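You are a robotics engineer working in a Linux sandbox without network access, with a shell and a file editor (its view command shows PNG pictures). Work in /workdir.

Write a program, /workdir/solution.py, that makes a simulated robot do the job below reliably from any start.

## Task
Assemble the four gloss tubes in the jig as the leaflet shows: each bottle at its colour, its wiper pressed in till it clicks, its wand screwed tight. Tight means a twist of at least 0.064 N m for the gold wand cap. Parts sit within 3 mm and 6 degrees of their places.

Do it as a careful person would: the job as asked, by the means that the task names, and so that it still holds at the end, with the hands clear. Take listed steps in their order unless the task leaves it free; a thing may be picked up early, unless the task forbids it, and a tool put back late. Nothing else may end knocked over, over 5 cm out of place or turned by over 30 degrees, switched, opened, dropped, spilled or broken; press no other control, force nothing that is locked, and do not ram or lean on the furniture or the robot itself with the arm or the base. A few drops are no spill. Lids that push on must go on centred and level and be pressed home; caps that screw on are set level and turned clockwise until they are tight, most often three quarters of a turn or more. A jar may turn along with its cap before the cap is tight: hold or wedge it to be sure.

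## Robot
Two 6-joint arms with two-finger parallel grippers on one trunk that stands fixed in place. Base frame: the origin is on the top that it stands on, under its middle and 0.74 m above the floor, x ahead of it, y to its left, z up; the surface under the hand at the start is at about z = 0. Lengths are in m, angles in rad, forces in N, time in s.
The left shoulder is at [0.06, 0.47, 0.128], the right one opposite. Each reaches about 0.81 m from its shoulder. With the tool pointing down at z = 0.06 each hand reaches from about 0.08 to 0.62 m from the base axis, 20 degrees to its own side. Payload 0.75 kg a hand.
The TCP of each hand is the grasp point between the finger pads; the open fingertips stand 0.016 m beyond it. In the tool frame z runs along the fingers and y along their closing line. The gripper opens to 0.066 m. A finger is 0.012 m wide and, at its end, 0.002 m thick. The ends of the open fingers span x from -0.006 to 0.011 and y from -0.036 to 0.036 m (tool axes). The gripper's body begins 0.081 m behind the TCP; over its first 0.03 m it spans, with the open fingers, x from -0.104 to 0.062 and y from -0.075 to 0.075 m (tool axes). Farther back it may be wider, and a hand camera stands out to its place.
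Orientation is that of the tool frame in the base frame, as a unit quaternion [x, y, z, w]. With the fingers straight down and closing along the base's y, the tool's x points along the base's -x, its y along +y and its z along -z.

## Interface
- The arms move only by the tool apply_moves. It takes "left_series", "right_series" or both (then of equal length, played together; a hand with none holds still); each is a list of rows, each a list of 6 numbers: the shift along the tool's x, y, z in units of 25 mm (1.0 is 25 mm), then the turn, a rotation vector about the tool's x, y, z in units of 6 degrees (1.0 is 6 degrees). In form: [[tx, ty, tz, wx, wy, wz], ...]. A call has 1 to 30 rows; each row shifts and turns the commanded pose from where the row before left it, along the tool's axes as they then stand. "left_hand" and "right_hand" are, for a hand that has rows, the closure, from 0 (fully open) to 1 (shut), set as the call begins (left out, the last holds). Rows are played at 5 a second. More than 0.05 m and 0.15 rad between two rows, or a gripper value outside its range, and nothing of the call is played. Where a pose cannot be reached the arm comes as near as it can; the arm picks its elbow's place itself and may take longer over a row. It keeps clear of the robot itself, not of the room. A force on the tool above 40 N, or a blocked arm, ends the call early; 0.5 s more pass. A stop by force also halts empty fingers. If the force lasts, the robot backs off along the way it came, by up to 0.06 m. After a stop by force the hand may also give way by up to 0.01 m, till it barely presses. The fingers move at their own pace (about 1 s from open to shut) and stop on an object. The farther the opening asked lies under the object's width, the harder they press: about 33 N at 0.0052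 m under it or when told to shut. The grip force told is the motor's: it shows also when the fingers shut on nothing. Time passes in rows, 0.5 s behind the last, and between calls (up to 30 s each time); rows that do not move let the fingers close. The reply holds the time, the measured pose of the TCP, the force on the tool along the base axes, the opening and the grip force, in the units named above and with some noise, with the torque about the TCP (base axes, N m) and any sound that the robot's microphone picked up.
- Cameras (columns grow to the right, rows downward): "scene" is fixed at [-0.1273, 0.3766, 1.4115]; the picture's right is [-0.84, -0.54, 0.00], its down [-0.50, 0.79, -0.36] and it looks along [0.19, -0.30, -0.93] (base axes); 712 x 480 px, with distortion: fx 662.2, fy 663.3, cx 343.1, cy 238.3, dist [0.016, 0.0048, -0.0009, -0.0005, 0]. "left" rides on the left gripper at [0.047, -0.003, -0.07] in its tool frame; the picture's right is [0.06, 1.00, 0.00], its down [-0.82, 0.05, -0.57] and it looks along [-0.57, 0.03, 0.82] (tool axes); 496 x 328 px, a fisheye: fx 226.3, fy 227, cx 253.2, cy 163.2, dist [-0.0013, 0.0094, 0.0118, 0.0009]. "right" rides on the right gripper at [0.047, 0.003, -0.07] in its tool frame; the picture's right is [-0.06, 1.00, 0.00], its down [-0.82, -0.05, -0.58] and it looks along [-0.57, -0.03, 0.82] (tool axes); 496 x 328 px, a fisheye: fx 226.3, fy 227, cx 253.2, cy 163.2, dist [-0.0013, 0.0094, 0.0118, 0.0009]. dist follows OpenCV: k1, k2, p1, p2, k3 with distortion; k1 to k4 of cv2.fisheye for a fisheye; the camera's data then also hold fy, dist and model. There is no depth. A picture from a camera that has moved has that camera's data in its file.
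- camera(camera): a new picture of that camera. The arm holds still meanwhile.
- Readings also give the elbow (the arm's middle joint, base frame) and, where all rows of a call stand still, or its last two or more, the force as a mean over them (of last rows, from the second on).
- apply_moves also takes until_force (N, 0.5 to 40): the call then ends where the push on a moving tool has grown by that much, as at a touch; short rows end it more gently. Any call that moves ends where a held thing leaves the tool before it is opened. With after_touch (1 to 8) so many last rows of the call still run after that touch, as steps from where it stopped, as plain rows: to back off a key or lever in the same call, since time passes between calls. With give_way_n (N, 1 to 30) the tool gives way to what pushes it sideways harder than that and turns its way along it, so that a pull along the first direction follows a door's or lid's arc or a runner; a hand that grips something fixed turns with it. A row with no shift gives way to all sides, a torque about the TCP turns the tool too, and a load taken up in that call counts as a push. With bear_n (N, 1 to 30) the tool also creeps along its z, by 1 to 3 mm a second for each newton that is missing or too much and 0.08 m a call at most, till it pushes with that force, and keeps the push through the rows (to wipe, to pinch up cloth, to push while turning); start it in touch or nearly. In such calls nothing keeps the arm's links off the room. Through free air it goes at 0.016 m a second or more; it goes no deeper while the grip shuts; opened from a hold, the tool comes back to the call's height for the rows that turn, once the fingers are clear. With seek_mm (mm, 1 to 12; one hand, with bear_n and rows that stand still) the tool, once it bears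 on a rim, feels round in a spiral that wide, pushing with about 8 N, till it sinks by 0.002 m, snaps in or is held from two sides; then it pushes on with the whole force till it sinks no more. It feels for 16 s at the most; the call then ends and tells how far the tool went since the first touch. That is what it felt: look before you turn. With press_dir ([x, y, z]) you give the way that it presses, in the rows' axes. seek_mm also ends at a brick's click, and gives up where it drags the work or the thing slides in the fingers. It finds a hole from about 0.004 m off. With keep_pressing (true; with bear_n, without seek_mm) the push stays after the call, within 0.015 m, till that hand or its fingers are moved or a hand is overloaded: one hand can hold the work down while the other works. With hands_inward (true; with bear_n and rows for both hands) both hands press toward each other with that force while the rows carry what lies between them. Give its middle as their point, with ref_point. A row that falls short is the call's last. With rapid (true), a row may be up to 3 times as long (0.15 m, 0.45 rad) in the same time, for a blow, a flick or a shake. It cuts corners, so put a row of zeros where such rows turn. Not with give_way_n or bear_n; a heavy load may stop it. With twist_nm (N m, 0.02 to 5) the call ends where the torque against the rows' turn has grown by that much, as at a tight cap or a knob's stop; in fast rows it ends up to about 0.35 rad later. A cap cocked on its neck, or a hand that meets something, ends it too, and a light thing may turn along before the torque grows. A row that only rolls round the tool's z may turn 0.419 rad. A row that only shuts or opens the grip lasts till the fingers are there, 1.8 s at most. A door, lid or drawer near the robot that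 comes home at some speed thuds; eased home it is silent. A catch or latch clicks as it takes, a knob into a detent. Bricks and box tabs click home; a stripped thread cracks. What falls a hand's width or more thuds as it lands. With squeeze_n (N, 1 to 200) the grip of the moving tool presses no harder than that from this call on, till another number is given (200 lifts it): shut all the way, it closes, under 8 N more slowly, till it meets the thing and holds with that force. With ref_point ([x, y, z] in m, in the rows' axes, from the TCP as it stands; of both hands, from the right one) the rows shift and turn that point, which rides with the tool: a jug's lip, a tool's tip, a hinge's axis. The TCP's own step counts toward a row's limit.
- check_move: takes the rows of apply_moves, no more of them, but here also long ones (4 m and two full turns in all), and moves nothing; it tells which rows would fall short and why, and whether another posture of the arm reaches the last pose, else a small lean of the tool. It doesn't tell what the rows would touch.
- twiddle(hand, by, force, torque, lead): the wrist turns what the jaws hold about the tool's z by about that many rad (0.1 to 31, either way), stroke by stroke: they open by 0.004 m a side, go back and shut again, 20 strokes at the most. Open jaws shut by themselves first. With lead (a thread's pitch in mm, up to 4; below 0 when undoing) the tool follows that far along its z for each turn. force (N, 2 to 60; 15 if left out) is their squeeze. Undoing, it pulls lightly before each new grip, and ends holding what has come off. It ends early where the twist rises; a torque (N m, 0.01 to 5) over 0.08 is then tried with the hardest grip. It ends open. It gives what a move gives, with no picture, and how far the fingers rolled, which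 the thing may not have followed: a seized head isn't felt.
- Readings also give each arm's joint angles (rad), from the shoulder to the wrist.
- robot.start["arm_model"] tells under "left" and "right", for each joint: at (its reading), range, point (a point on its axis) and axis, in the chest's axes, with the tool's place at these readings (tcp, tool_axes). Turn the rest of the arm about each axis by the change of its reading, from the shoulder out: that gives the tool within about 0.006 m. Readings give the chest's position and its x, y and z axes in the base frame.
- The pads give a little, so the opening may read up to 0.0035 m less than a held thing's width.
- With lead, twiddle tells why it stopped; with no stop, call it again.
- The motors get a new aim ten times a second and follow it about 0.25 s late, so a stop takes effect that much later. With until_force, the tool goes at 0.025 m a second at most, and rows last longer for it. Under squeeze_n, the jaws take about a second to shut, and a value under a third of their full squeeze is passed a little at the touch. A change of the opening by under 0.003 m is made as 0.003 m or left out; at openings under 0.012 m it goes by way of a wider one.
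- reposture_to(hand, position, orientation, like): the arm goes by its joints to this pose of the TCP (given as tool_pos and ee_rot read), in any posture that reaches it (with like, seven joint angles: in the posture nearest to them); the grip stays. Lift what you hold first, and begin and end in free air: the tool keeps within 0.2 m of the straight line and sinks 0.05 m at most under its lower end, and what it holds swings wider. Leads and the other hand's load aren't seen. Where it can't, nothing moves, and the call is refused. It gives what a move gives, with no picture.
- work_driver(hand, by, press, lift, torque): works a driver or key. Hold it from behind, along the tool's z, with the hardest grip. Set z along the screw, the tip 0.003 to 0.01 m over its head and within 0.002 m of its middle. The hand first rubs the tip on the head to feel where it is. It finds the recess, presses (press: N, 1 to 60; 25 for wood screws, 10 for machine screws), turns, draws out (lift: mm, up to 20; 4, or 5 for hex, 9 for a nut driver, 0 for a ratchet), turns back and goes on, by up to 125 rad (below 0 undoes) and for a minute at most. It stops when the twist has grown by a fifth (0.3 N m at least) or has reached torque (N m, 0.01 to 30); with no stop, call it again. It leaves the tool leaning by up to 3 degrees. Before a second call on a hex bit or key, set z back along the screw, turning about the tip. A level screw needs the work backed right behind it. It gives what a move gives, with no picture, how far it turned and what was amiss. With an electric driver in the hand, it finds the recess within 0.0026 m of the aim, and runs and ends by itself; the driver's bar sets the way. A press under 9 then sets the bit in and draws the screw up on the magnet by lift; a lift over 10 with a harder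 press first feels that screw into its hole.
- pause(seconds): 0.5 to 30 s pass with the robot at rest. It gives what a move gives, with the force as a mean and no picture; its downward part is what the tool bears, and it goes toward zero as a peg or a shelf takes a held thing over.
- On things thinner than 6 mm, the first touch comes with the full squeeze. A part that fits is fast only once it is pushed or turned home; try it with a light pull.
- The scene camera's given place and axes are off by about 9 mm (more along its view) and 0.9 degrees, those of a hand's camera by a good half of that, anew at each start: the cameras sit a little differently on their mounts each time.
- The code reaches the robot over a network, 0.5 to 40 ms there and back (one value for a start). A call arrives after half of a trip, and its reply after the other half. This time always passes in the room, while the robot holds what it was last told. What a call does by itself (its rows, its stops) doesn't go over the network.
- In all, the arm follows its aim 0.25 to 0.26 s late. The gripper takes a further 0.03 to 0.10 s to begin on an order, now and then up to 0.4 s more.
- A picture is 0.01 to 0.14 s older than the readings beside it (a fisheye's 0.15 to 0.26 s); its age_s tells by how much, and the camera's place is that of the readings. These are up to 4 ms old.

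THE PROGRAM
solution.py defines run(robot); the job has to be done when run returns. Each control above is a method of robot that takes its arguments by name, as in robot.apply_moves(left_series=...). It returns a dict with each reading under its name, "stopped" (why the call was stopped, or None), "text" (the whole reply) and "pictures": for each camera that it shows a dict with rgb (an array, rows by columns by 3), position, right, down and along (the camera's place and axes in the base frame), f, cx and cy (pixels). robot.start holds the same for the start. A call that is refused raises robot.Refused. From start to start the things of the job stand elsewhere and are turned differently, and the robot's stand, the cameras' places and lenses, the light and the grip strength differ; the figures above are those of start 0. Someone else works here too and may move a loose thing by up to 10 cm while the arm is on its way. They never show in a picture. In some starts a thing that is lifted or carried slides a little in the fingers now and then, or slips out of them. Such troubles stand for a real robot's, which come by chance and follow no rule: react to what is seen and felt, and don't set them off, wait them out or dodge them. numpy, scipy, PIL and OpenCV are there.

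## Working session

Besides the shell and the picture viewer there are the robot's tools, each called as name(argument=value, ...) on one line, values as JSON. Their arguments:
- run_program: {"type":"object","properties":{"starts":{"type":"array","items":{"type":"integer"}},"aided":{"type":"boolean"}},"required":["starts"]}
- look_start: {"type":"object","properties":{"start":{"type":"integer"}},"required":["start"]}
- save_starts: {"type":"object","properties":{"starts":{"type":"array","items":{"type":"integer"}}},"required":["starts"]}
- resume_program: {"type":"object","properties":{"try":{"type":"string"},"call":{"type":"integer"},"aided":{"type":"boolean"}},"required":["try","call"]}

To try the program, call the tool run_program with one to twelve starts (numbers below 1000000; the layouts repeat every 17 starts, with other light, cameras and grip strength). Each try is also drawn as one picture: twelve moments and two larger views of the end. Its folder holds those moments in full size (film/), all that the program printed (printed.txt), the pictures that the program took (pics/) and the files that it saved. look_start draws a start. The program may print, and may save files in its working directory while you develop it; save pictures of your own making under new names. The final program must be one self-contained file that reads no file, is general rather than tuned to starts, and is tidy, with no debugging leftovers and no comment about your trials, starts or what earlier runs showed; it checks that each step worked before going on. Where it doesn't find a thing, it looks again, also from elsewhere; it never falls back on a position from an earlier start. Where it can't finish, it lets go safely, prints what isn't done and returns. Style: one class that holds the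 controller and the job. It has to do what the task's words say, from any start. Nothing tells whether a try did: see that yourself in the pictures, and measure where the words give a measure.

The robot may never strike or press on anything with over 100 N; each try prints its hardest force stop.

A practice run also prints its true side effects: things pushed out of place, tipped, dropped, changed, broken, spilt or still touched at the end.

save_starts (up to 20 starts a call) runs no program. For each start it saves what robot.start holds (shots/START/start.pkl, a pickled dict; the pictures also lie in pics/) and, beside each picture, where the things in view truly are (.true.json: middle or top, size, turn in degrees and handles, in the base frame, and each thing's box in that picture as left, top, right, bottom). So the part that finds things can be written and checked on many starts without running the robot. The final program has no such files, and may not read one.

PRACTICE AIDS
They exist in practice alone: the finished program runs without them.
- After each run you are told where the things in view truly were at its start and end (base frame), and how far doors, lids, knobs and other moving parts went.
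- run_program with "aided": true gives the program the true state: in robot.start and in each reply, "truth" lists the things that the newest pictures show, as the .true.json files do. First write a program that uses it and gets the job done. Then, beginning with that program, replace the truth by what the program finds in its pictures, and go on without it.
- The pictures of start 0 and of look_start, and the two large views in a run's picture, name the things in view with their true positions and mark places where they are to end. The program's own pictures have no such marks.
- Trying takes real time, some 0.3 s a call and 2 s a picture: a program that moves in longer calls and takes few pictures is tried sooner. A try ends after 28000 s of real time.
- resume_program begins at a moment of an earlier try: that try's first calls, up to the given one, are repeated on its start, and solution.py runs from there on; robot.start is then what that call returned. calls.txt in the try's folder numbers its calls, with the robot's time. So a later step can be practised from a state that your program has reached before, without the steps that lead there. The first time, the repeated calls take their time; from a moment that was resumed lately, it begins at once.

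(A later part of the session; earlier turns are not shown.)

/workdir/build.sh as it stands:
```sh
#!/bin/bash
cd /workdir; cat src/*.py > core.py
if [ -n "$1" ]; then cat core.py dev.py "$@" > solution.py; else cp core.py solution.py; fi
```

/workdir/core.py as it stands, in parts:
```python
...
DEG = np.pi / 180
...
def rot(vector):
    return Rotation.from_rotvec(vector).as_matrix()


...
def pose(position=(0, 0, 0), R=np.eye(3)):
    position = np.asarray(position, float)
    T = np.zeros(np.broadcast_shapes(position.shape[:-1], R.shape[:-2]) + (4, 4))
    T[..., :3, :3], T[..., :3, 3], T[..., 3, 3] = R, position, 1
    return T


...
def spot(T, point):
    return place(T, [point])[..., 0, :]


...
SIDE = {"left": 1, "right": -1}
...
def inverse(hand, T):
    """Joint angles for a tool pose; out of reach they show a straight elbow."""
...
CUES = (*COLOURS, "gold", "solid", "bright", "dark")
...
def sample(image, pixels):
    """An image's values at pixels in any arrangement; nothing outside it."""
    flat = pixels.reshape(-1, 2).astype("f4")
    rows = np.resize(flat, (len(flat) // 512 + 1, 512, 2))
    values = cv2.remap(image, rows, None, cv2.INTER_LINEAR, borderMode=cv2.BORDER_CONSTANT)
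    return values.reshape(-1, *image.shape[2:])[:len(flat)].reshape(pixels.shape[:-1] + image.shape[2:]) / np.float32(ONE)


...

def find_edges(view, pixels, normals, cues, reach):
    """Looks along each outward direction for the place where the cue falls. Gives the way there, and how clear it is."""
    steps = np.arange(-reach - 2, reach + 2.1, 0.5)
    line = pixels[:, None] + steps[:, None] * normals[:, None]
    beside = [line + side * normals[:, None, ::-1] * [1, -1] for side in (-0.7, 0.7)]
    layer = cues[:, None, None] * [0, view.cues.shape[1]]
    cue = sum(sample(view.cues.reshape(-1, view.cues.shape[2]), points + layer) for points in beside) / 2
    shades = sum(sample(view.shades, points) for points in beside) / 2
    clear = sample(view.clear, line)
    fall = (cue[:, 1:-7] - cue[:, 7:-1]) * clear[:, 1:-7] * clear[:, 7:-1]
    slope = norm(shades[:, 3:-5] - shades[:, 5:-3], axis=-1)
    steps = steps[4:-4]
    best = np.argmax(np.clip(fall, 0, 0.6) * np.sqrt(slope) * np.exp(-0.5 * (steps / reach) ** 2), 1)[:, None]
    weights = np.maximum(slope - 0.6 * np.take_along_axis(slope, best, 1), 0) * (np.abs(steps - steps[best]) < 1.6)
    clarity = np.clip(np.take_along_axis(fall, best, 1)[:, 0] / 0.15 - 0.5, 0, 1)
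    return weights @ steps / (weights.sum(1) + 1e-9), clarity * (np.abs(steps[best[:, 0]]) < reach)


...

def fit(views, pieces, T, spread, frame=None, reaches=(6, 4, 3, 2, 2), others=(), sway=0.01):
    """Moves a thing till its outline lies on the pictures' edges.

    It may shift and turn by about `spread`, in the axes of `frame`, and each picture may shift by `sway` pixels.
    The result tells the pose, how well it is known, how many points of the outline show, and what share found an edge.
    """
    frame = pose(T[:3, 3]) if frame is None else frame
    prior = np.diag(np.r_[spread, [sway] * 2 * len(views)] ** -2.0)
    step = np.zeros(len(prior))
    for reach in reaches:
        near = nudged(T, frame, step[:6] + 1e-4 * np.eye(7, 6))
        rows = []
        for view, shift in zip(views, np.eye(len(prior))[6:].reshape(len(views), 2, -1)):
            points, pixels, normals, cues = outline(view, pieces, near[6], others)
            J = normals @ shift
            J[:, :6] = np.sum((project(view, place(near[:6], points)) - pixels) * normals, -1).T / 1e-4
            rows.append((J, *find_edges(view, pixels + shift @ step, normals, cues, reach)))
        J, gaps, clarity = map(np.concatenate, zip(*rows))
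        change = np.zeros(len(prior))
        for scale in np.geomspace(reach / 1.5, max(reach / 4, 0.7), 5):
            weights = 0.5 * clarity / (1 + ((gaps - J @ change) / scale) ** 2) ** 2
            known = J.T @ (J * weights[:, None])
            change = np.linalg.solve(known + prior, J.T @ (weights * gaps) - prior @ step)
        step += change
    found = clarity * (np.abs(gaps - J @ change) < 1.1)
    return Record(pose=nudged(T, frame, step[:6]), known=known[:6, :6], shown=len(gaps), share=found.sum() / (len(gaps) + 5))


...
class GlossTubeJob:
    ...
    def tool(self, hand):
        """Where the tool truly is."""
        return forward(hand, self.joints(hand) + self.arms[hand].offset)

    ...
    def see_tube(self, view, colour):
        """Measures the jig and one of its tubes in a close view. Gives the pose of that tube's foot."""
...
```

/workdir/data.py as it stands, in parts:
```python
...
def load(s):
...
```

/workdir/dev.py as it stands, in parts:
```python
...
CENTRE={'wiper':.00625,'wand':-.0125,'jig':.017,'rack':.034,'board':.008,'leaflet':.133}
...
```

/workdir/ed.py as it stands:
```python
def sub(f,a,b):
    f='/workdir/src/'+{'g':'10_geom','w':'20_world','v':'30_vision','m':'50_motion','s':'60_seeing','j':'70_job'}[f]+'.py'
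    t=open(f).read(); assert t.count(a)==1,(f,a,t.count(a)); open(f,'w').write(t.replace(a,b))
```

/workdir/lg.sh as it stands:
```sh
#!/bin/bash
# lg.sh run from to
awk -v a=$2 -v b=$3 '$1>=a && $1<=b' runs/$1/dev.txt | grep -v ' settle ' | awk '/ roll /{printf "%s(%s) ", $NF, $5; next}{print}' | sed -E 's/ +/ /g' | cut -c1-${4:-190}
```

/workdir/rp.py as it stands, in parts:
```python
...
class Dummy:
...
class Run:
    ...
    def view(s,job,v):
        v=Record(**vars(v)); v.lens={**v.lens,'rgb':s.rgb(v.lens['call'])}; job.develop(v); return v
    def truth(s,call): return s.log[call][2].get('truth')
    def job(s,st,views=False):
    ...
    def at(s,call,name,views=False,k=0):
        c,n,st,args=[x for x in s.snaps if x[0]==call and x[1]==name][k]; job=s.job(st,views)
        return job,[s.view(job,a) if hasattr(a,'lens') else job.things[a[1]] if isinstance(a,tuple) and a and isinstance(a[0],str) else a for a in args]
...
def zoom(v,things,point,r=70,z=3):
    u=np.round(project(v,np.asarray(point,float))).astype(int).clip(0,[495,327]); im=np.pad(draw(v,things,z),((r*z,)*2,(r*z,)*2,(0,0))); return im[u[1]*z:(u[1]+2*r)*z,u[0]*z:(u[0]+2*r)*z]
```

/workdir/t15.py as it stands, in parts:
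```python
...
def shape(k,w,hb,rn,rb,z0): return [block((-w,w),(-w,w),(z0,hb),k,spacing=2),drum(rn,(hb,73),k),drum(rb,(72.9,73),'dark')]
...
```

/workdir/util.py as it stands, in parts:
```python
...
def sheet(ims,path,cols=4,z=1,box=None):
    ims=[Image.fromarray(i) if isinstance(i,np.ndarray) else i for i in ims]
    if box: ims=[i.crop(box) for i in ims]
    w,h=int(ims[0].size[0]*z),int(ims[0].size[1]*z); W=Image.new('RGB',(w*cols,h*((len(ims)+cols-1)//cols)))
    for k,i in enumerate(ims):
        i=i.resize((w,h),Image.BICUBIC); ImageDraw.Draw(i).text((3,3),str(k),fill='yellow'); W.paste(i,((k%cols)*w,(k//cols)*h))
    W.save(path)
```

```bash
cd /workdir && cat > x1.py <<'E'
from rp import *
import os
rows=[]
for run in sorted(glob.glob('runs/014_start*')):
    L=pickle.load(open(run+'/log.pkl','rb'))
    P=lambda r,h:pose(r[h+'_tool_pos'],Rotation.from_quat(r[h+'_ee_rot']).as_matrix())
    r0=Dummy(); r0.start=L[0][2]; job=GlossTubeJob(r0); aim={h:job.arms[h].aim for h in SIDE}; last=L[0][2]
    for i,(n,kw,r,_) in enumerate(L[1:],1):
        if n=='camera': continue
        for h in SIDE:
            S=kw.get(h+'_series')
            if S is not None:
                for s in S: aim[h]=aim[h]@pose(np.array(s[:3])*.025,rot(np.array(s[3:])*6*DEG))
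                if r['stopped'] or 'out of reach' in r['text']: aim[h]=P(r,h)
            kind=None
            if n=='pause' and P(r,h)[2,3]<0.2: kind='pause'
            if S is not None and len(S)==1 and np.abs(S).max()<1e-6: kind='shut%s'%kw.get('squeeze_n') if kw.get(h+'_hand')==1 else 'open'
            if kind:
                qa,q0,q1=inverse(h,aim[h]),inverse(h,P(last,h)),inverse(h,P(r,h))
                rows.append((kind,run,i,(aim[h][2,3]-last[h+'_tool_pos'][2])*1e3,(r[h+'_tool_pos'][2]-last[h+'_tool_pos'][2])*1e3,last[h+'_ft_force'][2],r[h+'_ft_force'][2],(qa-q0)*1e3,(q1-q0)*1e3))
        last=r
for k in sorted({r[0] for r in rows}):
    A=np.array([r[3:7] for r in rows if r[0]==k]); print(k,len(A))
    for lo,hi in ((-30,-6),(-6,-4),(-4,-2),(-2,0),(0,3),(3,6),(6,30)):
        m=(A[:,0]>lo)&(A[:,0]<=hi)
        if m.any(): print('   cmd-act',lo,hi,m.sum(),'moved %.2f sd %.2f'%(A[m,1].mean(),A[m,1].std()),'F %.1f -> %.1f'%(A[m,2].mean(),A[m,3].mean()))
for r in rows:
    if r[0]=='shut15': print(r[1][9:],r[2],np.array(r[3:7]),r[7],r[8])
E
OMP_NUM_THREADS=1 timeout 550 python x1.py
```

```text
open 338
   cmd-act -30 -6 29 moved -2.99 sd 3.13 F 11.9 -> 2.8
   cmd-act -6 -4 45 moved -3.12 sd 1.90 F 9.1 -> 2.2
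   cmd-act -4 -2 49 moved -2.27 sd 1.59 F 6.0 -> 2.2
   cmd-act -2 0 42 moved -1.24 sd 1.10 F 4.0 -> 1.4
   cmd-act 0 3 47 moved -0.50 sd 0.73 F 2.1 -> 0.9
   cmd-act 3 6 30 moved -0.25 sd 0.61 F 2.0 -> 1.0
   cmd-act 6 30 96 moved 0.09 sd 0.69 F 0.5 -> -0.4
pause 1101
   cmd-act -30 -6 16 moved -0.08 sd 0.37 F 0.8 -> 0.7
   cmd-act -6 -4 29 moved -0.69 sd 0.40 F 2.6 -> 2.6
   cmd-act -4 -2 126 moved -0.70 sd 0.44 F 2.5 -> 2.3
   cmd-act -2 0 110 moved -0.42 sd 0.40 F 1.7 -> 1.6
   cmd-act 0 3 202 moved -0.13 sd 0.49 F -0.3 -> -0.3
   cmd-act 3 6 175 moved -0.03 sd 0.34 F -1.1 -> -1.0
   cmd-act 6 30 397 moved 0.39 sd 0.56 F -1.2 -> -1.2
shut15 43
   cmd-act -6 -4 1 moved -1.00 sd 0.00 F 3.2 -> 4.5
   cmd-act -4 -2 17 moved -1.42 sd 0.94 F 2.8 -> 5.6
   cmd-act -2 0 14 moved -1.16 sd 0.27 F 2.9 -> 4.3
   cmd-act 0 3 4 moved -0.30 sd 0.67 F 2.0 -> 2.7
   cmd-act 3 6 4 moved 0.55 sd 0.29 F -2.4 -> 0.3
   cmd-act 6 30 3 moved 0.33 sd 0.25 F -2.1 -> -0.1
shut200 97
   cmd-act -30 -6 6 moved -1.33 sd 0.69 F 11.4 -> 9.0
   cmd-act -6 -4 8 moved -1.49 sd 0.69 F 6.7 -> 8.1
   cmd-act -4 -2 32 moved -0.84 sd 0.59 F 3.9 -> 5.6
   cmd-act -2 0 21 moved -0.79 sd 0.56 F 2.5 -> 5.2
   cmd-act 0 3 7 moved -0.63 sd 0.91 F 1.8 -> 3.4
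   cmd-act 3 6 11 moved 0.37 sd 0.32 F -0.6 -> -0.1
   cmd-act 6 30 12 moved 0.65 sd 0.48 F -2.1 -> 0.2
shut22 111
   cmd-act -4 -2 5 moved -1.60 sd 1.01 F 1.8 -> 2.7
   cmd-act -2 0 9 moved -1.22 sd 0.77 F 1.1 -> 4.0
   cmd-act 0 3 19 moved -0.44 sd 0.78 F -0.1 -> 1.8
   cmd-act 3 6 20 moved 0.04 sd 0.50 F -0.4 -> 1.3
   cmd-act 6 30 58 moved 0.66 sd 0.74 F -1.2 -> 0.2
start1 223 [-2.8 -3.6  2.3  7.4] [ 2.9  3.1  6.3  2.5 -4.3  1.2] [ 1.   6.9  3.3 -2.4 -5.9  4.5]
start1 247 [-1.8 -1.2  2.6  1.6] [ 0.1  0.9  8.5  5.3 -2.6 -8.1] [-0.5  2.5  2.7  6.9 -2.5 -7.2]
start1 277 [-2.3 -1.3  3.2  4.9] [-2.   5.3  7.5 -1.1 -4.7 -3.2] [ 2.9  5.8 -0.2  0.3 -2.7 -2.6]
start1 309 [ 6.7  0.4 -2.9 -0.5] [  0.1 -29.9   5.8   5.9   0.7  -4.4] [-1.3 -1.6 -0.6  2.4  0.6 -1.6]
start10 248 [-1.8 -0.7  1.8  7.5] [2.8 2.9 3.9 4.4 1.  0.8] [ 0.5  1.6  0.8  1.2 -0.6 -2.9]
start10 276 [-2.6 -1.2  2.6  6.7] [-1.6  2.6  8.8  0.4 -7.4 -5.9] [-0.8  0.9  4.1 -1.1 -9.4 -4.5]
start10 308 [ 4.5  0.5 -2.8 -0.9] [ -5.1 -19.3  -2.8  -3.3   1.4  -2.3] [-0.8 -3.2  0.8 -0.1 -0.5 -0.8]
start10 339 [-2.6 -1.1  3.6  5. ] [ 1.6  7.5  6.4  1.2 -8.1 -0.1] [ 1.6  1.2  2.2  0.3 -7.3 -0.2]
start14 228 [-2.4 -1.3  2.5  6.4] [ 0.2  4.2  4.7  2.8 -3.7  4.5] [ 0.9  2.5  2.1 -1.8 -3.9  6.1]
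start14 260 [-0.9 -1.   3.1  6.3] [ 4.   0.9  3.9  7.1  1.8 -5. ] [-0.3  4.1  0.3 -0.7 -1.6 -0. ]
start14 290 [-1.3 -1.   3.   4.3] [1.3 3.5 5.2 0.8 1.2 4.3] [ 1.9  4.1  1.5 -3.7 -3.6  5.9]
start14 322 [-1.4 -1.7  2.6  3.7] [ 4.4  1.3  2.7  5.7 -1.8 -7.5] [ 0.   2.2  4.7 -4.9 -6.  -4.2]
start16 215 [-3.2 -1.8  2.2  7.1] [ 0.6  7.9  0.9 -1.7  0.6  6.7] [ 1.2  3.7  1.5 -1.2 -2.7  1.7]
start16 243 [-3.4 -1.2  3.1  6.4] [ 2.5  6.7  7.4 -0.8 -5.2  8.6] [ 0.5  1.8  3.4 -2.1 -3.9  9. ]
start16 268 [-3.1 -1.4  4.2  3.9] [ -5.4   2.9   9.9   5.4 -11.8  -2.3] [-6.2  0.8  3.6 -0.2 -9.2 -0.1]
start16 299 [ 2.9  0.4 -2.6 -0.3] [  6.4 -21.9   3.5   5.3  -4.2  -5.5] [ 2.1 -3.6  1.6 -2.4 -1.7 -2. ]
start16 370 [-2.6 -0.8  2.9  5.8] [-3.7  5.   2.6  2.3 -0.1 -0.9] [-1.1  2.3 -0.4  0.4  0.  -1.3]
start2 239 [-2.1 -1.6  3.1  2. ] [ 3.9  0.4  8.8  2.9 -7.4  3.6] [ 1.9  1.   5.8  0.2 -6.8  0.6]
start2 271 [ 8.4  0.  -1.8  0.6] [  3.7 -29.7   3.8   6.2  -3.1  -3.3] [ 0.3  0.  -0.   0.   0.1  0.3]
start2 296 [-1.8 -1.7  4.   2.8] [ 5.3  1.8  7.   2.7 -1.5 -2. ] [ 0.4  4.4  3.  -1.7 -4.7  2.3]
start2 326 [-1.6 -1.3  2.7  3.6] [ 2.   1.9  6.9  1.7 -3.7  5.9] [-0.7  4.6  2.3 -1.7 -3.1  4.9]
start4 225 [-2.5 -1.   3.   6.4] [-1.   8.4 -0.6  9.9  3.8 -5.5] [-1.6  4.1 -1.3  3.9  2.2 -5.9]
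start4 264 [-2.4 -3.8  2.4  6. ] [ 0.8  9.2 -9.5  4.4  6.1  3.2] [ 0.7  8.8 -3.8  0.4  5.   0.6]
start4 291 [-1.7 -1.   2.2  3.3] [ 2.7  1.7  7.  -1.1 -5.4 -1. ] [ 0.4  1.5  3.4 -1.  -2.9 -1.3]
start4 330 [ 3.5  0.5 -4.2 -0.5] [  3.7 -26.9   6.2   4.7   2.   -0.5] [-1.  -4.6  1.5  0.1 -0.7 -4.4]
start4 515 [-1.6 -1.2  4.4  3.4] [ 0.6 -0.7  8.6 -7.8  0.2  1.2] [ 0.4  2.7  0.9 -1.6  1.8  1.4]
start4 663 [0.3 0.3 5.2 1.1] [  0.1   1.    1.1  25.8  -4.9 -29.1] [  0.1   1.    1.1  25.8  -4.9 -29.1]
start6 249 [-1.2 -0.8  3.1  1.8] [-2.4  1.5  2.9  5.8 -0.1 -8.9] [-0.1  1.   1.9  4.1  2.1 -2.6]
start6 273 [-1.5 -1.2  2.8  5.6] [-3.6  3.3  4.1  6.4 -1.9 -9.6] [ -0.7   3.3   2.8   8.9  -2.6 -11.6]
start6 298 [-1.3 -1.2  3.5  4.7] [-5.8  3.4  4.4  3.3  0.5 -7.7] [ 0.   5.   1.   5.6 -3.2 -8.1]
start6 331 [3.1 0.2 0.6 2.7] [ 0.9 -5.8  1.6  2.9 -3.4 -1.8] [ 0.6 -0.2 -0.1 -1.3 -1.1 -3.5]
start7 224 [ 9.2  0.6 -1.5 -0.5] [ -1.3 -31.1   6.7   0.4   1.   -3.8] [ 0.9 -3.2  2.3 -1.1  3.5 -2.9]
start7 268 [-2.1 -1.6  3.   5.4] [-2.8  0.5  9.1  1.2 -4.7 -3.9] [ 0.6  3.   3.9 -2.2 -5.7  0.2]
start7 309 [ 0.3 -1.2  2.7  4.2] [-0.  -2.6  4.1 -1.1  3.5 -9.3] [ 0.7  3.7  3.   1.2 -4.4 -9.3]
start7 337 [ 1.5 -0.7  2.7  5.7] [ 4.4 -5.5  1.9 -1.9  6.8 -3.6] [-0.1  3.3 -0.6  0.5  1.5 -3.2]
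start8 236 [-2.8 -0.8  2.   5.8] [ -0.5  -1.7  13.6   3.1 -11.6   2.7] [-0.5 -0.3  3.8 -2.9 -6.8  8.1]
start8 264 [ 5.4  1.  -3.3 -0.2] [ -0.8 -28.2   7.2   0.1  -8.1  -0.8] [ 1.2 -5.8  1.4 -1.2 -4.6  2.1]
start8 306 [-2.3  0.1  1.9  5.9] [ 2.1  6.6  8.5  2.3 -4.7 -1.9] [ 2.1  1.4 -1.1 -0.1  2.5  0.3]
start8 337 [-4.2 -1.   3.2  4.5] [ -3.6   7.8   9.5  -0.8 -13.8  -1.8] [ -4.    2.1  -0.1   7.3  -4.5 -10.7]
start9 224 [-1.5 -1.1  3.   6.7] [ -3.    3.3   3.5  12.3  -4.2 -11.8] [-0.5  4.6  0.9 -0.8 -3.6  0.2]
start9 248 [-1.7 -1.1  2.3  5.4] [ 5.7  2.5  5.6  6.1 -4.9 -3.7] [ 0.8  6.1 -0.1  0.3 -3.2 -6.4]
start9 276 [-2.6 -0.5  3.5  7.2] [ 1.2  8.7  4.7  7.2 -8.9 -7.7] [ 0.4  1.6  0.8  0.1 -2.4  0.4]
start9 315 [-2.1 -1.3  2.6  2.2] [ 4.7  1.3  5.6  2.5 -4.7  4.1] [-1.   1.7  2.4  0.3 -4.5  1.2]
```

```bash
cd /workdir && OMP_NUM_THREADS=1 timeout 550 python w6.py wiper 2>&1 | head -70
```

```text
013_start12
   251 r a0 true dz -0.4 | one -0.7 sh 0.77 | two -0.3 sh 0.89  w14.7
   274 r a0 true dz -0.3 | one -0.7 sh 0.63 | two 0.5 sh 0.73  w14.7
   302 r a15 true dz -0.3 | one -1.0 sh 0.65 | two -0.4 sh 0.85  w14.4
   337 r a30 true dz -0.4 | one -0.5 sh 0.51 | two -0.5 sh 0.80  w14.4
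013_start13
   238 r a0 true dz -0.5 | one -0.4 sh 0.86 | two -0.2 sh 0.92  w14.1
   262 r a0 true dz -0.5 | one 0.5 sh 0.84 | two 0.8 sh 0.90  w14.1
   285 r a15 true dz -1.1 | one -0.2 sh 0.91 | two 0.3 sh 0.94  w14.6
   312 r a30 true dz -0.2 | one 0.1 sh 0.75 | two -0.1 sh 0.85  w14.6
013_start5
   237 r a0 true dz -1.3 | one -1.0 sh 0.72 | two -0.3 sh 0.86  w14.4
   265 r a0 true dz -0.3 | one -0.5 sh 0.68 | two 1.2 sh 0.70  w14.8
   298 r a15 true dz -0.7 | one -1.1 sh 0.64 | two 0.1 sh 0.85  w14.8
   356 r a15 true dz -0.8 | one -0.8 sh 0.74 | two -1.0 sh 0.86  w14.4
014_start1
   227 r a0 true dz 0.1 | one -0.7 sh 0.71 | two 0.1 sh 0.88  w14.0
   251 r a15 true dz 0.1 | one 0.0 sh 0.76 | two 1.5 sh 0.90  w14.0
   281 r a30 true dz 0.9 | one 0.7 sh 0.55 | two 0.8 sh 0.78  w14.6
   313 r a30 true dz 0.2 | one 0.6 sh 0.57 | two 0.6 sh 0.77  w14.0
014_start10
   252 r a0 true dz -0.4 | one -1.0 sh 0.64 | two -0.7 sh 0.85  w14.9
   280 r a0 true dz -0.1 | one -1.1 sh 0.68 | two 0.4 sh 0.82  w14.7
   312 r a15 true dz -0.4 | one -0.6 sh 0.65 | two -0.3 sh 0.87  w14.3
   343 r a30 true dz -0.5 | one -0.5 sh 0.63 | two -0.4 sh 0.84  w14.7
014_start14
   232 r a0 true dz -0.2 | one -0.4 sh 0.76 | two 0.8 sh 0.74  w14.9
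   264 r a0 true dz 0.3 | one -0.6 sh 0.75 | two 0.2 sh 0.88  w14.1
   294 r a15 true dz -0.4 | one -0.6 sh 0.61 | two 0.1 sh 0.85  w14.2
   326 r a30 true dz -0.7 | one -0.9 sh 0.53 | two 1.2 sh 0.80  w14.1
014_start16
   219 r a0 true dz -0.1 | one -0.2 sh 0.63 | two 0.2 sh 0.76  w14.6
   247 r a15 true dz -1.2 | one -0.4 sh 0.78 | two -0.3 sh 0.90  w14.6
   272 r a30 true dz -1.0 | one -0.5 sh 0.55 | two -0.2 sh 0.78  w14.4
   303 r a30 true dz -4.6 | one -0.6 sh 0.57 | two -0.0 sh 0.78  w13.9
   374 l a0 true dz -0.4 | one -1.1 sh 0.68 | two -0.9 sh 0.84  w13.9
014_start2
   243 r a0 true dz -0.8 | one -1.5 sh 0.78 | two -0.8 sh 0.92  w14.8
   275 r a15 true dz -0.4 | one -0.3 sh 0.92 | two -0.1 sh 0.95  w14.3
   300 r a30 true dz -0.5 | one -0.4 sh 0.81 | two -0.6 sh 0.85  w14.6
   330 r a30 true dz -0.8 | one -0.5 sh 0.81 | two -0.6 sh 0.92  w14.1
014_start4
   229 r a0 true dz 0.0 | one 0.2 sh 0.51 | two 1.2 sh 0.76  w14.8
   268 l a0 true dz 2.1 | one 1.6 sh 0.65 | two 2.4 sh 0.83  w12.9
   295 r a30 true dz 0.6 | one 0.2 sh 0.56 | two 0.4 sh 0.76  w14.8
   334 r a30 true dz 0.5 | one 0.2 sh 0.55 | two 0.4 sh 0.74  w14.1
   519 r a50 true dz -9.8 | one 1.1 sh 0.37 | two 0.7 sh 0.29  w12.6
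014_start6
   253 r a0 true dz -0.1 | one -0.2 sh 0.70 | two 0.6 sh 0.78  w14.9
   277 r a15 true dz 0.7 | one 0.7 sh 0.88 | two 1.0 sh 0.94  w14.3
   302 r a30 true dz 1.5 | one 0.5 sh 0.77 | two 1.6 sh 0.86  w14.5
   335 l a15 true dz -0.4 | one -1.4 sh 0.76 | two -0.4 sh 0.90  w14.5
014_start7
   228 r a0 true dz -0.2 | one -1.0 sh 0.81 | two 0.0 sh 0.90  w14.8
   272 r a0 true dz -0.5 | one -1.1 sh 0.71 | two -0.7 sh 0.89  w14.8
   313 r a30 true dz -0.2 | one -0.5 sh 0.81 | two 0.1 sh 0.88  w14.0
   341 r a15 true dz -0.9 | one -0.4 sh 0.87 | two -0.3 sh 0.93  w14.6
014_start8
   240 r a0 true dz -0.2 | one -0.8 sh 0.71 | two 0.1 sh 0.85  w14.3
   268 r a15 true dz -0.1 | one -0.6 sh 0.64 | two 0.4 sh 0.89  w14.0
   310 r a30 true dz 0.6 | one -0.3 sh 0.58 | two -0.1 sh 0.80  w14.5
   341 r a50 true dz -1.0 | one -0.0 sh 0.55 | two -0.1 sh 0.62  w14.0
014_start9
   228 r a0 true dz 0.1 | one -0.9 sh 0.78 | two -0.3 sh 0.91  w14.6
   252 r a0 true dz -0.2 | one -1.2 sh 0.80 | two -0.9 sh 0.93  w13.8
   280 r a15 true dz 0.3 | one -0.6 sh 0.84 | two -0.4 sh 0.91  w14.6
   319 r a30 true dz -0.7 | one -1.0 sh 0.64 | two -0.8 sh 0.74  w13.8
54 none -0.47909516164136545 1.534921917120811 one 0.060036114464466515 1.6786891125751557 two 0.5946250800927092 1.5876173439304304
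```

```bash
cd /workdir && ./lg.sh 014_start4 250 375 170
```

```text
 251 333 105 see_again wiper True err [ 1.4 -0.1 0.3] tilt 0/0 sh 0.92/57 last 0.92/57 n9
 258 339 105 see_again wiper True err [ 2.1 -0.5 0.5] tilt 0/0 sh 0.60/60 last 0.57/60 n9
 263 344 106 push True [ 0.5 -0.3 0.3] F [ 0.1 -0.8 2.4]
 264 346 106 fingers 0 -> 12.9 
 268 351 106 see_in_hand wiper slid [0. 0. 0.] [0. 0. 0.] | err [ 0.4 3.9 -6.1] tilt 1/0 w12.9 sh 0.22/39 last 0.22/39 n1
 268 351 107 see_tube orange err [-0.5 3.7 -0. ] tilt 1/0 yaw 1.2 sh 0.76/567 last 0.58/110 n10
 272 355 108 see_in_hand wiper slid [0. 0. 0.] [0. 0. 0.] | err [ 0.4 4.3 -6.9] tilt 1/0 w12.9 sh 0.21/37 last 0.21/37 n1
 272 355 109 see_tube orange err [-0.8 3.6 -0.2] tilt 0/0 yaw 1.2 sh 0.74/476 last 0.46/76 n10
 272 355 109 lower left
 274 359 109 push True [ 0.6 0.6 -1.9] F [ 0.8 -0.4 1.9]
 275 359 109 push True [ 0.4 1.5 -2. ] F [ 0.5 -1.8 9.2]
 276 360 109 fingers 32 -> 31.4 
 279 362 111 see_tube orange err [-0.1 3.8 0.1] tilt 1/0 yaw 1.2 sh 0.70/521 last 0.37/109 n10
 279 362 111 seated orange 2 True 
 279 362 111 advance red
 279 362 111 fetch wiper
 279 362 114 take wiper@[ 159. -233. 6.] right a30 h12 o32 lean30 side0 c1.4
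 283 375 115 see_again wiper True err [5.3 1.1 0.3] tilt 0/0 sh 0.87/50 last 0.87/50 n9
 287 379 116 see_again wiper True err [5.1 1.1 0.4] tilt 0/0 sh 0.55/50 last 0.55/50 n9
 289 381 116 push True [ 0.7 -1.1 -0.9] F [0.2 1.1 3.3]
 291 384 116 fingers 0 -> 14.8 
 295 392 116 see_in_hand wiper slid [-0.4 -0.1 0.2] [-0. -0.1 -0. ] | err [-0.5 3.6 -2.8] tilt 1/1 w14.8 sh 0.32/36 last 0.32/36 n1
 295 392 117 see_tube red err [-1.3 2.4 -0.2] tilt 0/0 yaw 1.2 sh 0.73/163 last 0.16/14 n10
 301 397 118 see_in_hand wiper slid [-0.7 -0.2 0.6] [-0. -0.1 -0. ] | err [-0.8 3.5 -3.3] tilt 0/0 w14.8 sh 0.32/36 last 0.32/36 n1
 301 397 119 see_tube red err [-1.5 2.2 -0.2] tilt 0/0 yaw 1.3 sh 0.72/181 last 0.28/23 n10
 301 397 119 lower right
 307 403 119 push True [ 0.7 -0.4 1.6] F [0. 0.2 3.4]
 308 404 119 push True [-0.1 -0.9 -1.6] F [ 2.3 10.6 1. ]
 309 406 119 fingers 32 -> 31.8 
 312 408 120 see_tube red err [-1.4 2.4 -0.2] tilt 0/0 yaw 1.2 sh 0.72/277 last 0.59/111 n10
 312 408 120 seated red 2 True 
 312 408 120 advance pink
 312 408 120 fetch wiper
 312 408 122 take wiper@[ 158. -313. 6.] right a30 h12 o32 lean30 side0 c2.0
 315 416 122 see_again wiper True err [6.6 1.2 0.3] tilt 0/0 sh 0.89/50 last 0.89/50 n9
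 322 422 123 see_again wiper True err [6.6 1.4 0.4] tilt 0/0 sh 0.55/50 last 0.55/50 n9
 327 426 123 push True [-0.6 -1.5 0.2] F [0.1 0.7 2.2]
 330 429 123 fingers 0 -> 14.8 
 334 438 123 see_in_hand wiper slid [-0.2 0.3 0.8] [-0. -0.1 -0. ] | err [-1.7 3.5 -2.9] tilt 1/1 w14.1 sh 0.30/35 last 0.30/35 n1
 334 438 124 see_tube pink err [-2.2 3. -0.6] tilt 0/0 yaw 1.1 sh 0.77/60 last 0.23/13 n10
 339 442 124 see_in_hand wiper slid [-0.4 0.4 1.4] [-0. -0.2 -0. ] | err [-2.1 4.2 -4. ] tilt 0/0 w14.1 sh 0.32/36 last 0.32/36 n1
 339 442 125 see_tube pink err [-2. 2.5 -0.4] tilt 0/0 yaw 1.2 sh 0.72/71 last 0.29/23 n10
 339 442 125 lower right
 345 448 125 push True [-1. 0.4 -1. ] F [0.6 2. 6.2]
 346 448 125 push True [-1.2 -0.7 -3.1] F [0.5 5.2 8.7]
 347 449 125 fingers 32 -> 31.8 
 350 452 127 see_tube pink err [-2.1 2.5 -0.2] tilt 0/0 yaw 1.3 sh 0.61/255 last 0.29/111 n10
 350 452 127 seated pink 2 True 
 350 452 127 advance purple
 350 452 127 press purple
 353 456 128 see_tube purple err [ 1.4 3.2 -0.4] tilt 0/0 yaw 1.2 sh 0.65/503 last 0.59/123 n10
 353 456 128 seated purple 2 True 
 357 461 130 see_tube purple err [ 1.3 3. -0.3] tilt 0/0 yaw 1.3 sh 0.64/484 last 0.59/120 n10
 358 465 130 fingers 10 -> 10.7 
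 363 469 130 push True [ 0.9 -0.6 1. ] F [-0.8 0.4 8.8]
 364 470 130 push True [ 0.6 -1.1 -4.9] F [ 1.9 3.3 16. ]
 365 471 130 # None ['heard: snap']
 365 471 130 push True [ 0.4 -1.2 -8.8] F [ 0.9 2. 19.8]
 366 472 130 advance orange
 366 472 130 press orange
 370 481 132 see_tube orange err [-0.5 4.8 0.9] tilt 1/0 yaw 1.4 sh 0.60/359 last 0.30/123 n10
 370 481 132 seated orange 2 False 
 370 481 132 !! press the wiper is not where it was shares 
 370 481 132 !! advance the wiper is not where it was shares 
 370 481 132 recover
 370 481 132 advance orange
```

```bash
cd /workdir && cat > x2.py <<'E'
from rp import *
ims=[]
for run,calls in (('014_start4',(229,268,295,334,339,519)),('014_start16',(219,247,272,303,None,None)),('014_start8',(240,341)),('014_start1',(227,251,281,313))):
  R=Run(run)
  for c in calls:
    if c is None: continue
    job,(v,)=R.at(c,'see_in_hand'); h=job.arms[v.hand].held; T=v.tool@h.grip
    im=zoom(v,[(h.pieces,T)],spot(T,[0,0,.006]),40,4)
    ims.append(np.clip((im/255.)**.7*255,0,255).astype('u1'))
util.sheet(ims,'viz/x2.png',4,1)
E
OMP_NUM_THREADS=1 timeout 550 python x2.py; ./lg.sh 014_start16 296 345 170
```

```text
 296 394 120 push True [-0.9 1. -0.3] F [-0.1 1.3 3.7]
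 299 397 120 fingers 0 -> 13.9 
 303 406 121 see_in_hand wiper slid [-0. 0.2 -0.7] [0. 0. 0.] | err [ 1.6 -0.7 4. ] tilt 0/3 w13.9 sh 0.30/31 last 0.30/31 n1
 303 406 122 see_tube pink err [ 2.2 -0.5 -0.4] tilt 0/0 yaw 0.6 sh 0.77/75 last 0.33/10 n10
 308 410 122 see_in_hand wiper slid [-0.1 0.3 -1.3] [0. 0. 0.] | err [ 1.9 -1.3 4.6] tilt 0/3 w13.9 sh 0.42/31 last 0.42/31 n1
 308 410 122 see_tube pink err [ 2.1 0. -0.6] tilt 0/0 yaw 0.5 sh 0.83/75 last 0.65/15 n10
 308 410 122 lower right
 314 416 122 push True [-1.4 -0.3 -1.9] F [ 3.2 12.5 3.7]
 315 417 122 push True [-1.5 -0.8 -5.7] F [ 0. 0.5 11.6]
 319 420 123 push True [-0.6 -1.8 -8.1] F [ 3.1 12.8 4.4]
 326 425 123 push True [-1.4 -0.3 -1.7] F [0.5 3.5 5.8]
 327 426 123 push True [-1.7 -1.5 -5.7] F [ 1.8 5.1 11.5]
 331 429 123 push True [-1.7 -0.7 -3.3] F [ 4. 13.5 2.5]
 332 430 123 push True [-1.6 -0.8 -7.2] F [ 3.2 13.1 4.6]
 336 434 123 push True [-0.1 -0.5 -2.2] F [ 3. 13.9 2.6]
 337 434 123 push True [-0.9 -2.1 -6. ] F [ 0.1 5.1 12.6]
 342 439 123 push True [-2.2 -0.8 -1.9] F [ 0.3 -1.1 8.1]
 343 440 123 push True [-2.3 -1.1 -6. ] F [0.6 2.3 9.2]
```

View /workdir/viz/x2.png

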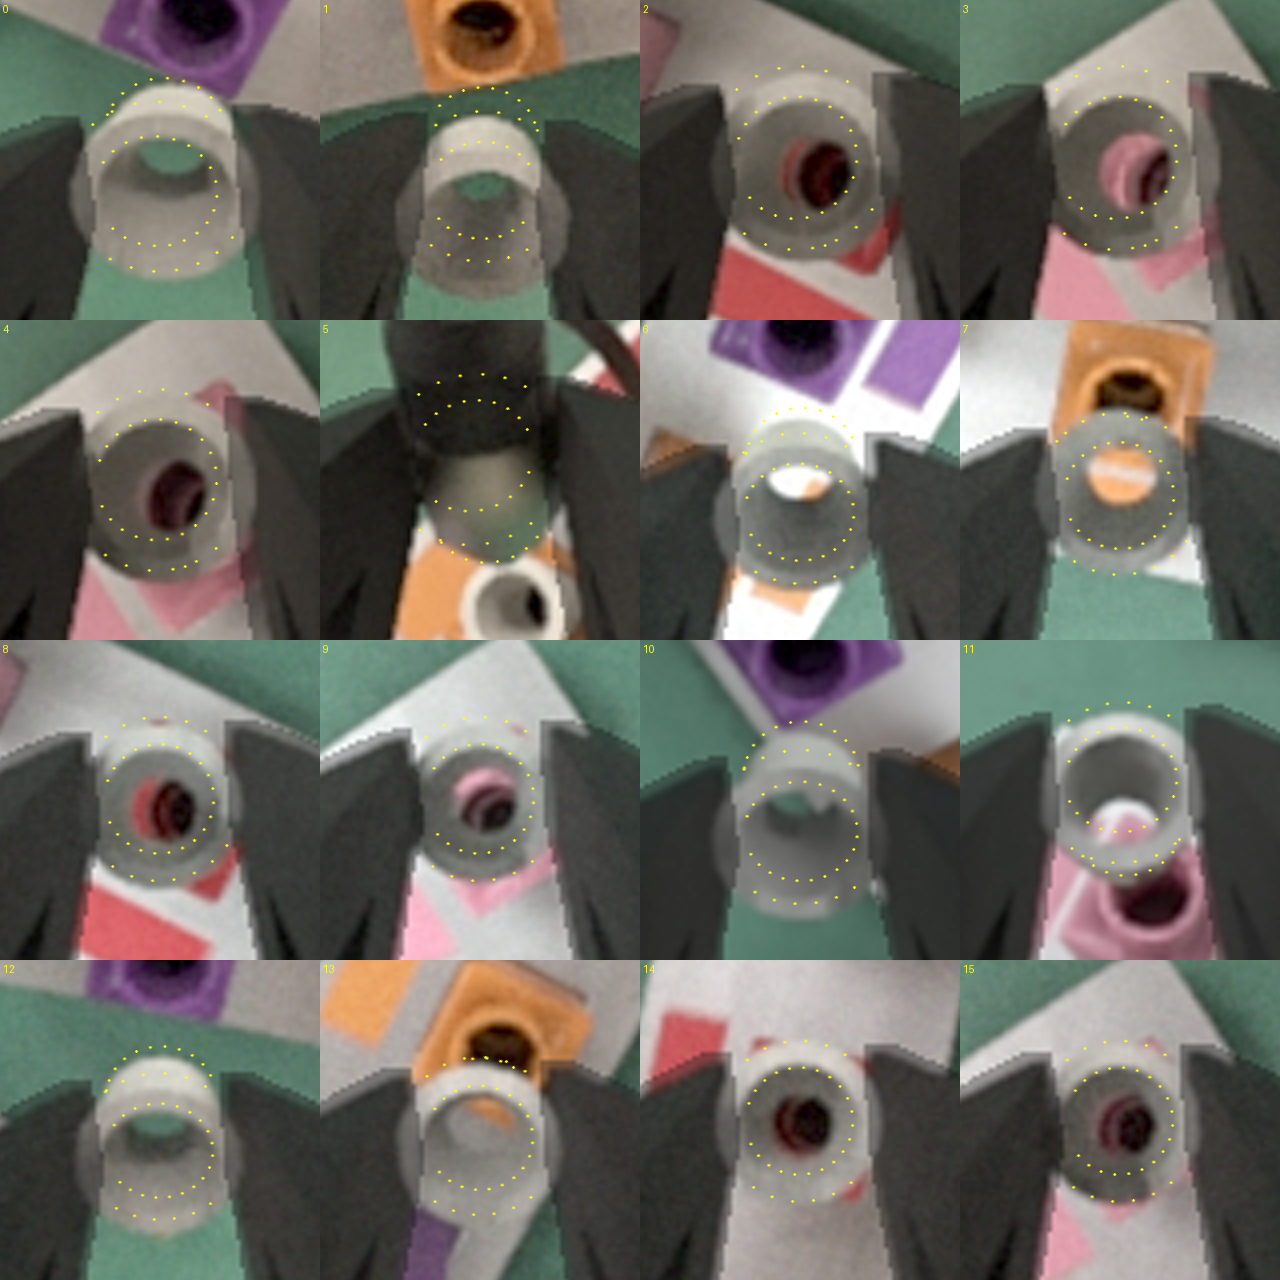

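```bash
cd /workdir && grep -h "see_in_hand wand" runs/014_start*/dev.txt | wc -l; for s in 1 2 4 6 7 9; do grep "see_in_hand wand" runs/014_start$s/dev.txt | awk -v s=$s '{printf "%s:%s:%s ", s, $1, $(NF-3)}'; echo; done; cat > x3.py <<'E'
from rp import *
ims=[]
for run,step in (('014_start1',2),('014_start2',2),('014_start6',2),('014_start9',2)):
  R=Run(run); C=[s[0] for s in R.snaps if s[1]=='see_in_hand' and any(a['held'] and a['held']['kind']=='wand' for a in s[2]['arms'].values())]
  for c in C[::step][:4]:
    job,(v,)=R.at(c,'see_in_hand'); h=job.arms[v.hand].held; T=v.tool@h.grip
    ims.append(zoom(v,[],spot(T,[0,0,-.012]),80,2)); print(run,c)
util.sheet(ims,'viz/x2.png',4,1)
E
OMP_NUM_THREADS=1 timeout 550 python x3.py | tr '\n' ' '
```

```text
94
1:399:0.67/102 1:402:0.77/96 1:427:0.93/99 1:430:0.75/97 1:457:0.76/103 1:460:0.66/102 1:490:0.85/121 1:511:0.69/100 1:517:0.69/100 
2:413:0.92/101 2:416:0.66/100 2:441:0.89/99 2:444:0.70/98 2:472:0.93/104 2:475:0.78/104 2:505:0.81/84 2:530:0.82/92 2:533:0.59/91 
4:728:0.73/109 4:735:0.69/108 4:780:0.63/105 4:787:0.59/105 4:837:0.62/122 4:862:0.63/107 4:868:0.63/105 
6:414:0.89/115 6:418:0.79/115 6:451:0.81/103 6:454:0.69/101 6:487:0.69/88 6:509:0.85/99 6:512:0.70/99 6:545:0.74/123 6:568:0.89/101 6:574:0.62/99 
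7:441:0.91/107 7:444:0.74/107 7:471:0.61/100 7:474:0.58/99 7:503:0.80/102 7:507:0.62/101 7:537:0.83/123 7:556:0.76/99 7:559:0.69/99 
9:416:0.65/111 9:419:0.60/111 9:449:0.88/121 9:481:0.53/98 9:485:0.45/95 9:512:0.80/97 9:538:0.56/38 9:541:0.61/39 9:544:0.52/39 9:595:0.69/84 9:624:0.91/109 9:628:0.76/110 
014_start1 399 014_start1 427 014_start1 457 014_start1 490 014_start2 413 014_start2 441 014_start2 472 014_start2 505 014_start6 414 014_start6 451 014_start6 487 014_start6 512 014_start9 416 014_start9 449 014_start9 485 014_start9 538 
```

View /workdir/viz/x2.png

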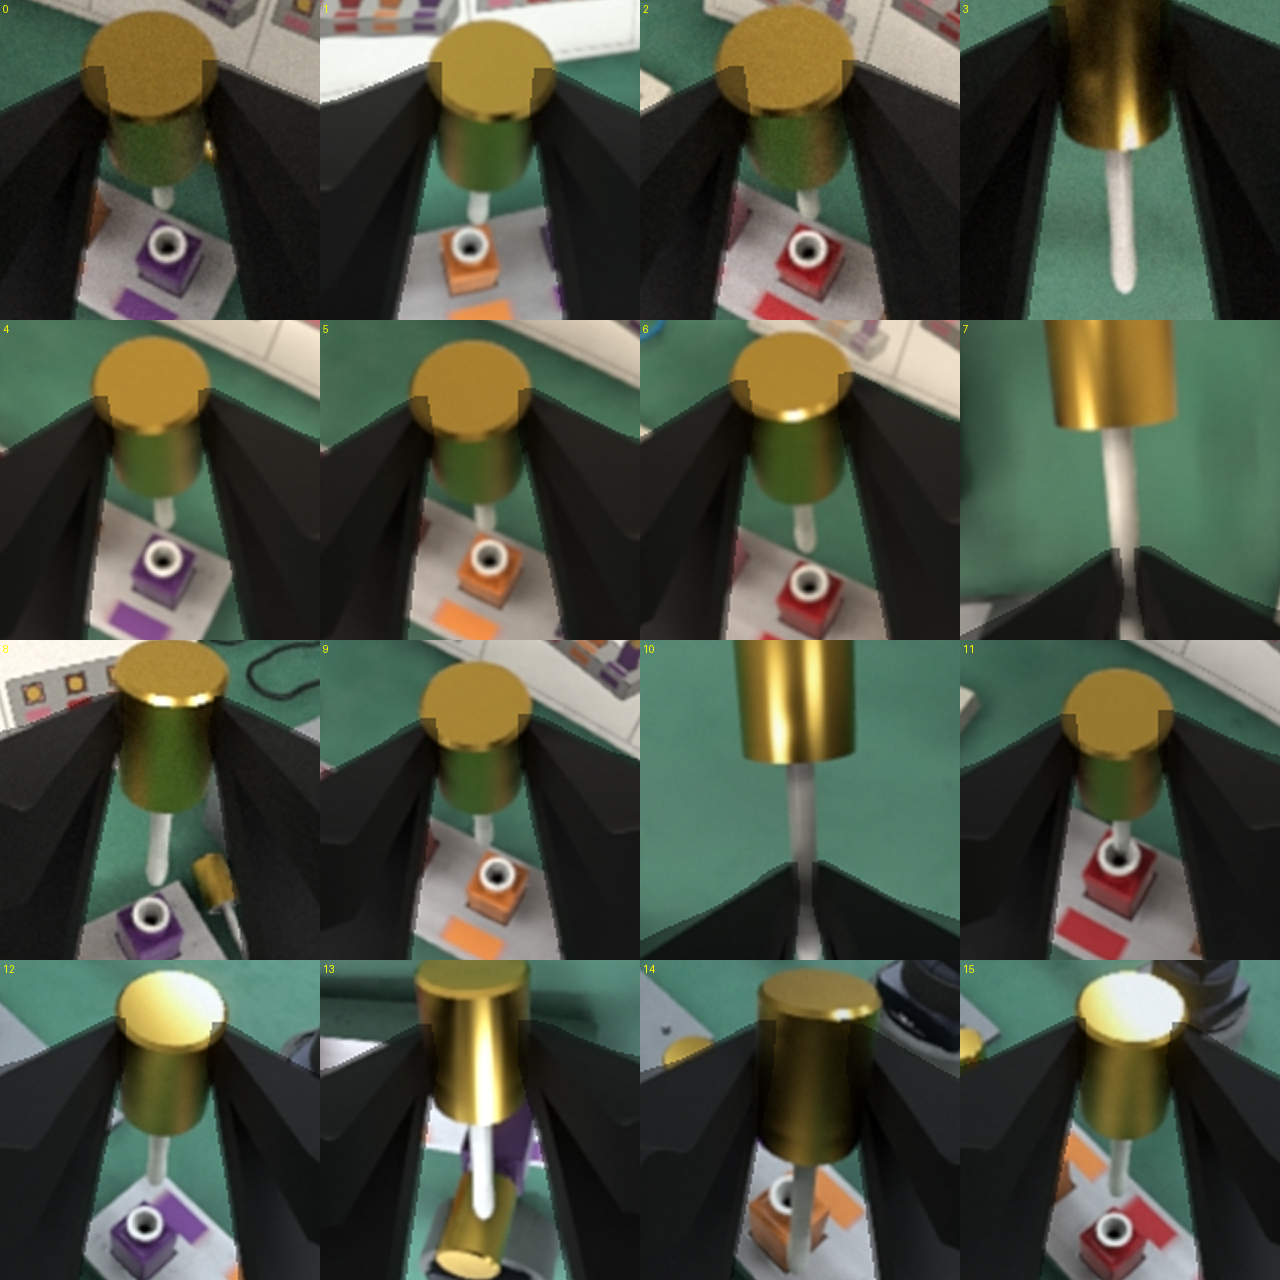

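```bash
cd /workdir && cp -r src src_014 && python - <<'E'
from ed import sub
sub('v','''def find_edges(view, pixels, normals, cues, reach):
    """Looks along each outward direction for the place where the cue falls. Gives the way there, and how clear it is."""
''','''def find_edges(view, pixels, normals, cues, reach, shaded):
    """Looks along each outward direction for the place where the cue falls. Gives the way there, and how clear it is.

    For a thing in the hand's shadow, any step in brightness counts a little too.
    """
''')
sub('v','''    layer = cues[:, None, None] * [0, view.cues.shape[1]]
    cue = sum(sample(view.cues.reshape(-1, view.cues.shape[2]), points + layer) for points in beside) / 2
    shades = sum(sample(view.shades, points) for points in beside) / 2
    clear = sample(view.clear, line)
    fall = (cue[:, 1:-7] - cue[:, 7:-1]) * clear[:, 1:-7] * clear[:, 7:-1]
''','''
    def fall_of(cues):
        layer = np.multiply.outer(cues, [[0, view.cues.shape[1]]])
        cue = sum(sample(view.cues.reshape(-1, view.cues.shape[2]), points + layer) for points in beside) / 2
        return cue[:, 1:-7] - cue[:, 7:-1]

    shades, clear = sum(sample(view.shades, points) for points in beside) / 2, sample(view.clear, line)
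    fall = np.maximum(fall_of(cues), shaded * np.abs(fall_of(CUES.index("bright"))) if shaded else 0) * clear[:, 1:-7] * clear[:, 7:-1]
''')
sub('v','others=(), sway=0.01):','others=(), sway=0.01, shaded=False):')
sub('v','normals, cues, reach)))','normals, cues, reach, shaded)))')
E
./build.sh; cat > x4.py <<'E'
from rp import *
import sys,os
from dev import CENTRE
def tr(R,call,kind,c):
    key={'wand':'wand cap','wiper':'wiper'}.get(kind,kind+' gloss'); return min([t for t in R.truth(call) if key in t['name']],key=lambda t:norm(t['centre']-c))
D=[]
for run in sorted(glob.glob('runs/01[34]_start*')):
    if not os.path.exists(run+'/log.pkl'): continue
    R=Run(run[5:]); S=R.snaps
    for i,s in enumerate(S):
        if s[1]!='see_in_hand' or S[i+1][1]!='see_tube': continue
        job,(v,)=R.at(s[0],'see_in_hand'); held=job.arms[v.hand].held
        col=S[i+1][3][1]
        try:
            foot=job.see_tube(v,col)
            ref=spot(foot,[0,0,.0365])-tr(R,s[0],col,foot[:3,3])['centre'] if job.stages[col] else None
            if ref is None: ref=spot(job.jig.pose,[0,0,.017])-[t for t in R.truth(s[0]) if 'jig' in t['name']][0]['centre']
            c=spot(v.tool@held.grip,[0,0,CENTRE.get(held.kind,.0365)]); t=tr(R,s[0],held.kind,c); true=np.array(t['centre'])+ref
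        except Exception as e: continue
        if norm(true-c)>.02: continue
        D.append(dict(run=run[5:],call=s[0],kind=held.kind,true=true,tilt=t['tilt'],hold=held.hold,grip=held.grip,view=v))
pickle.dump(D,open('viz/inhand.pkl','wb')); print(len(D))
E
OMP_NUM_THREADS=1 timeout 550 python x4.py; ls -la viz/inhand.pkl; free -m
```

```text
314
-rw-r--r-- 1 agent agent 920013872 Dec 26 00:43 viz/inhand.pkl
               total        used        free      shared  buff/cache   available
Mem:            3984         510        2376          13        1340        3474
Swap:              0           0           0
```

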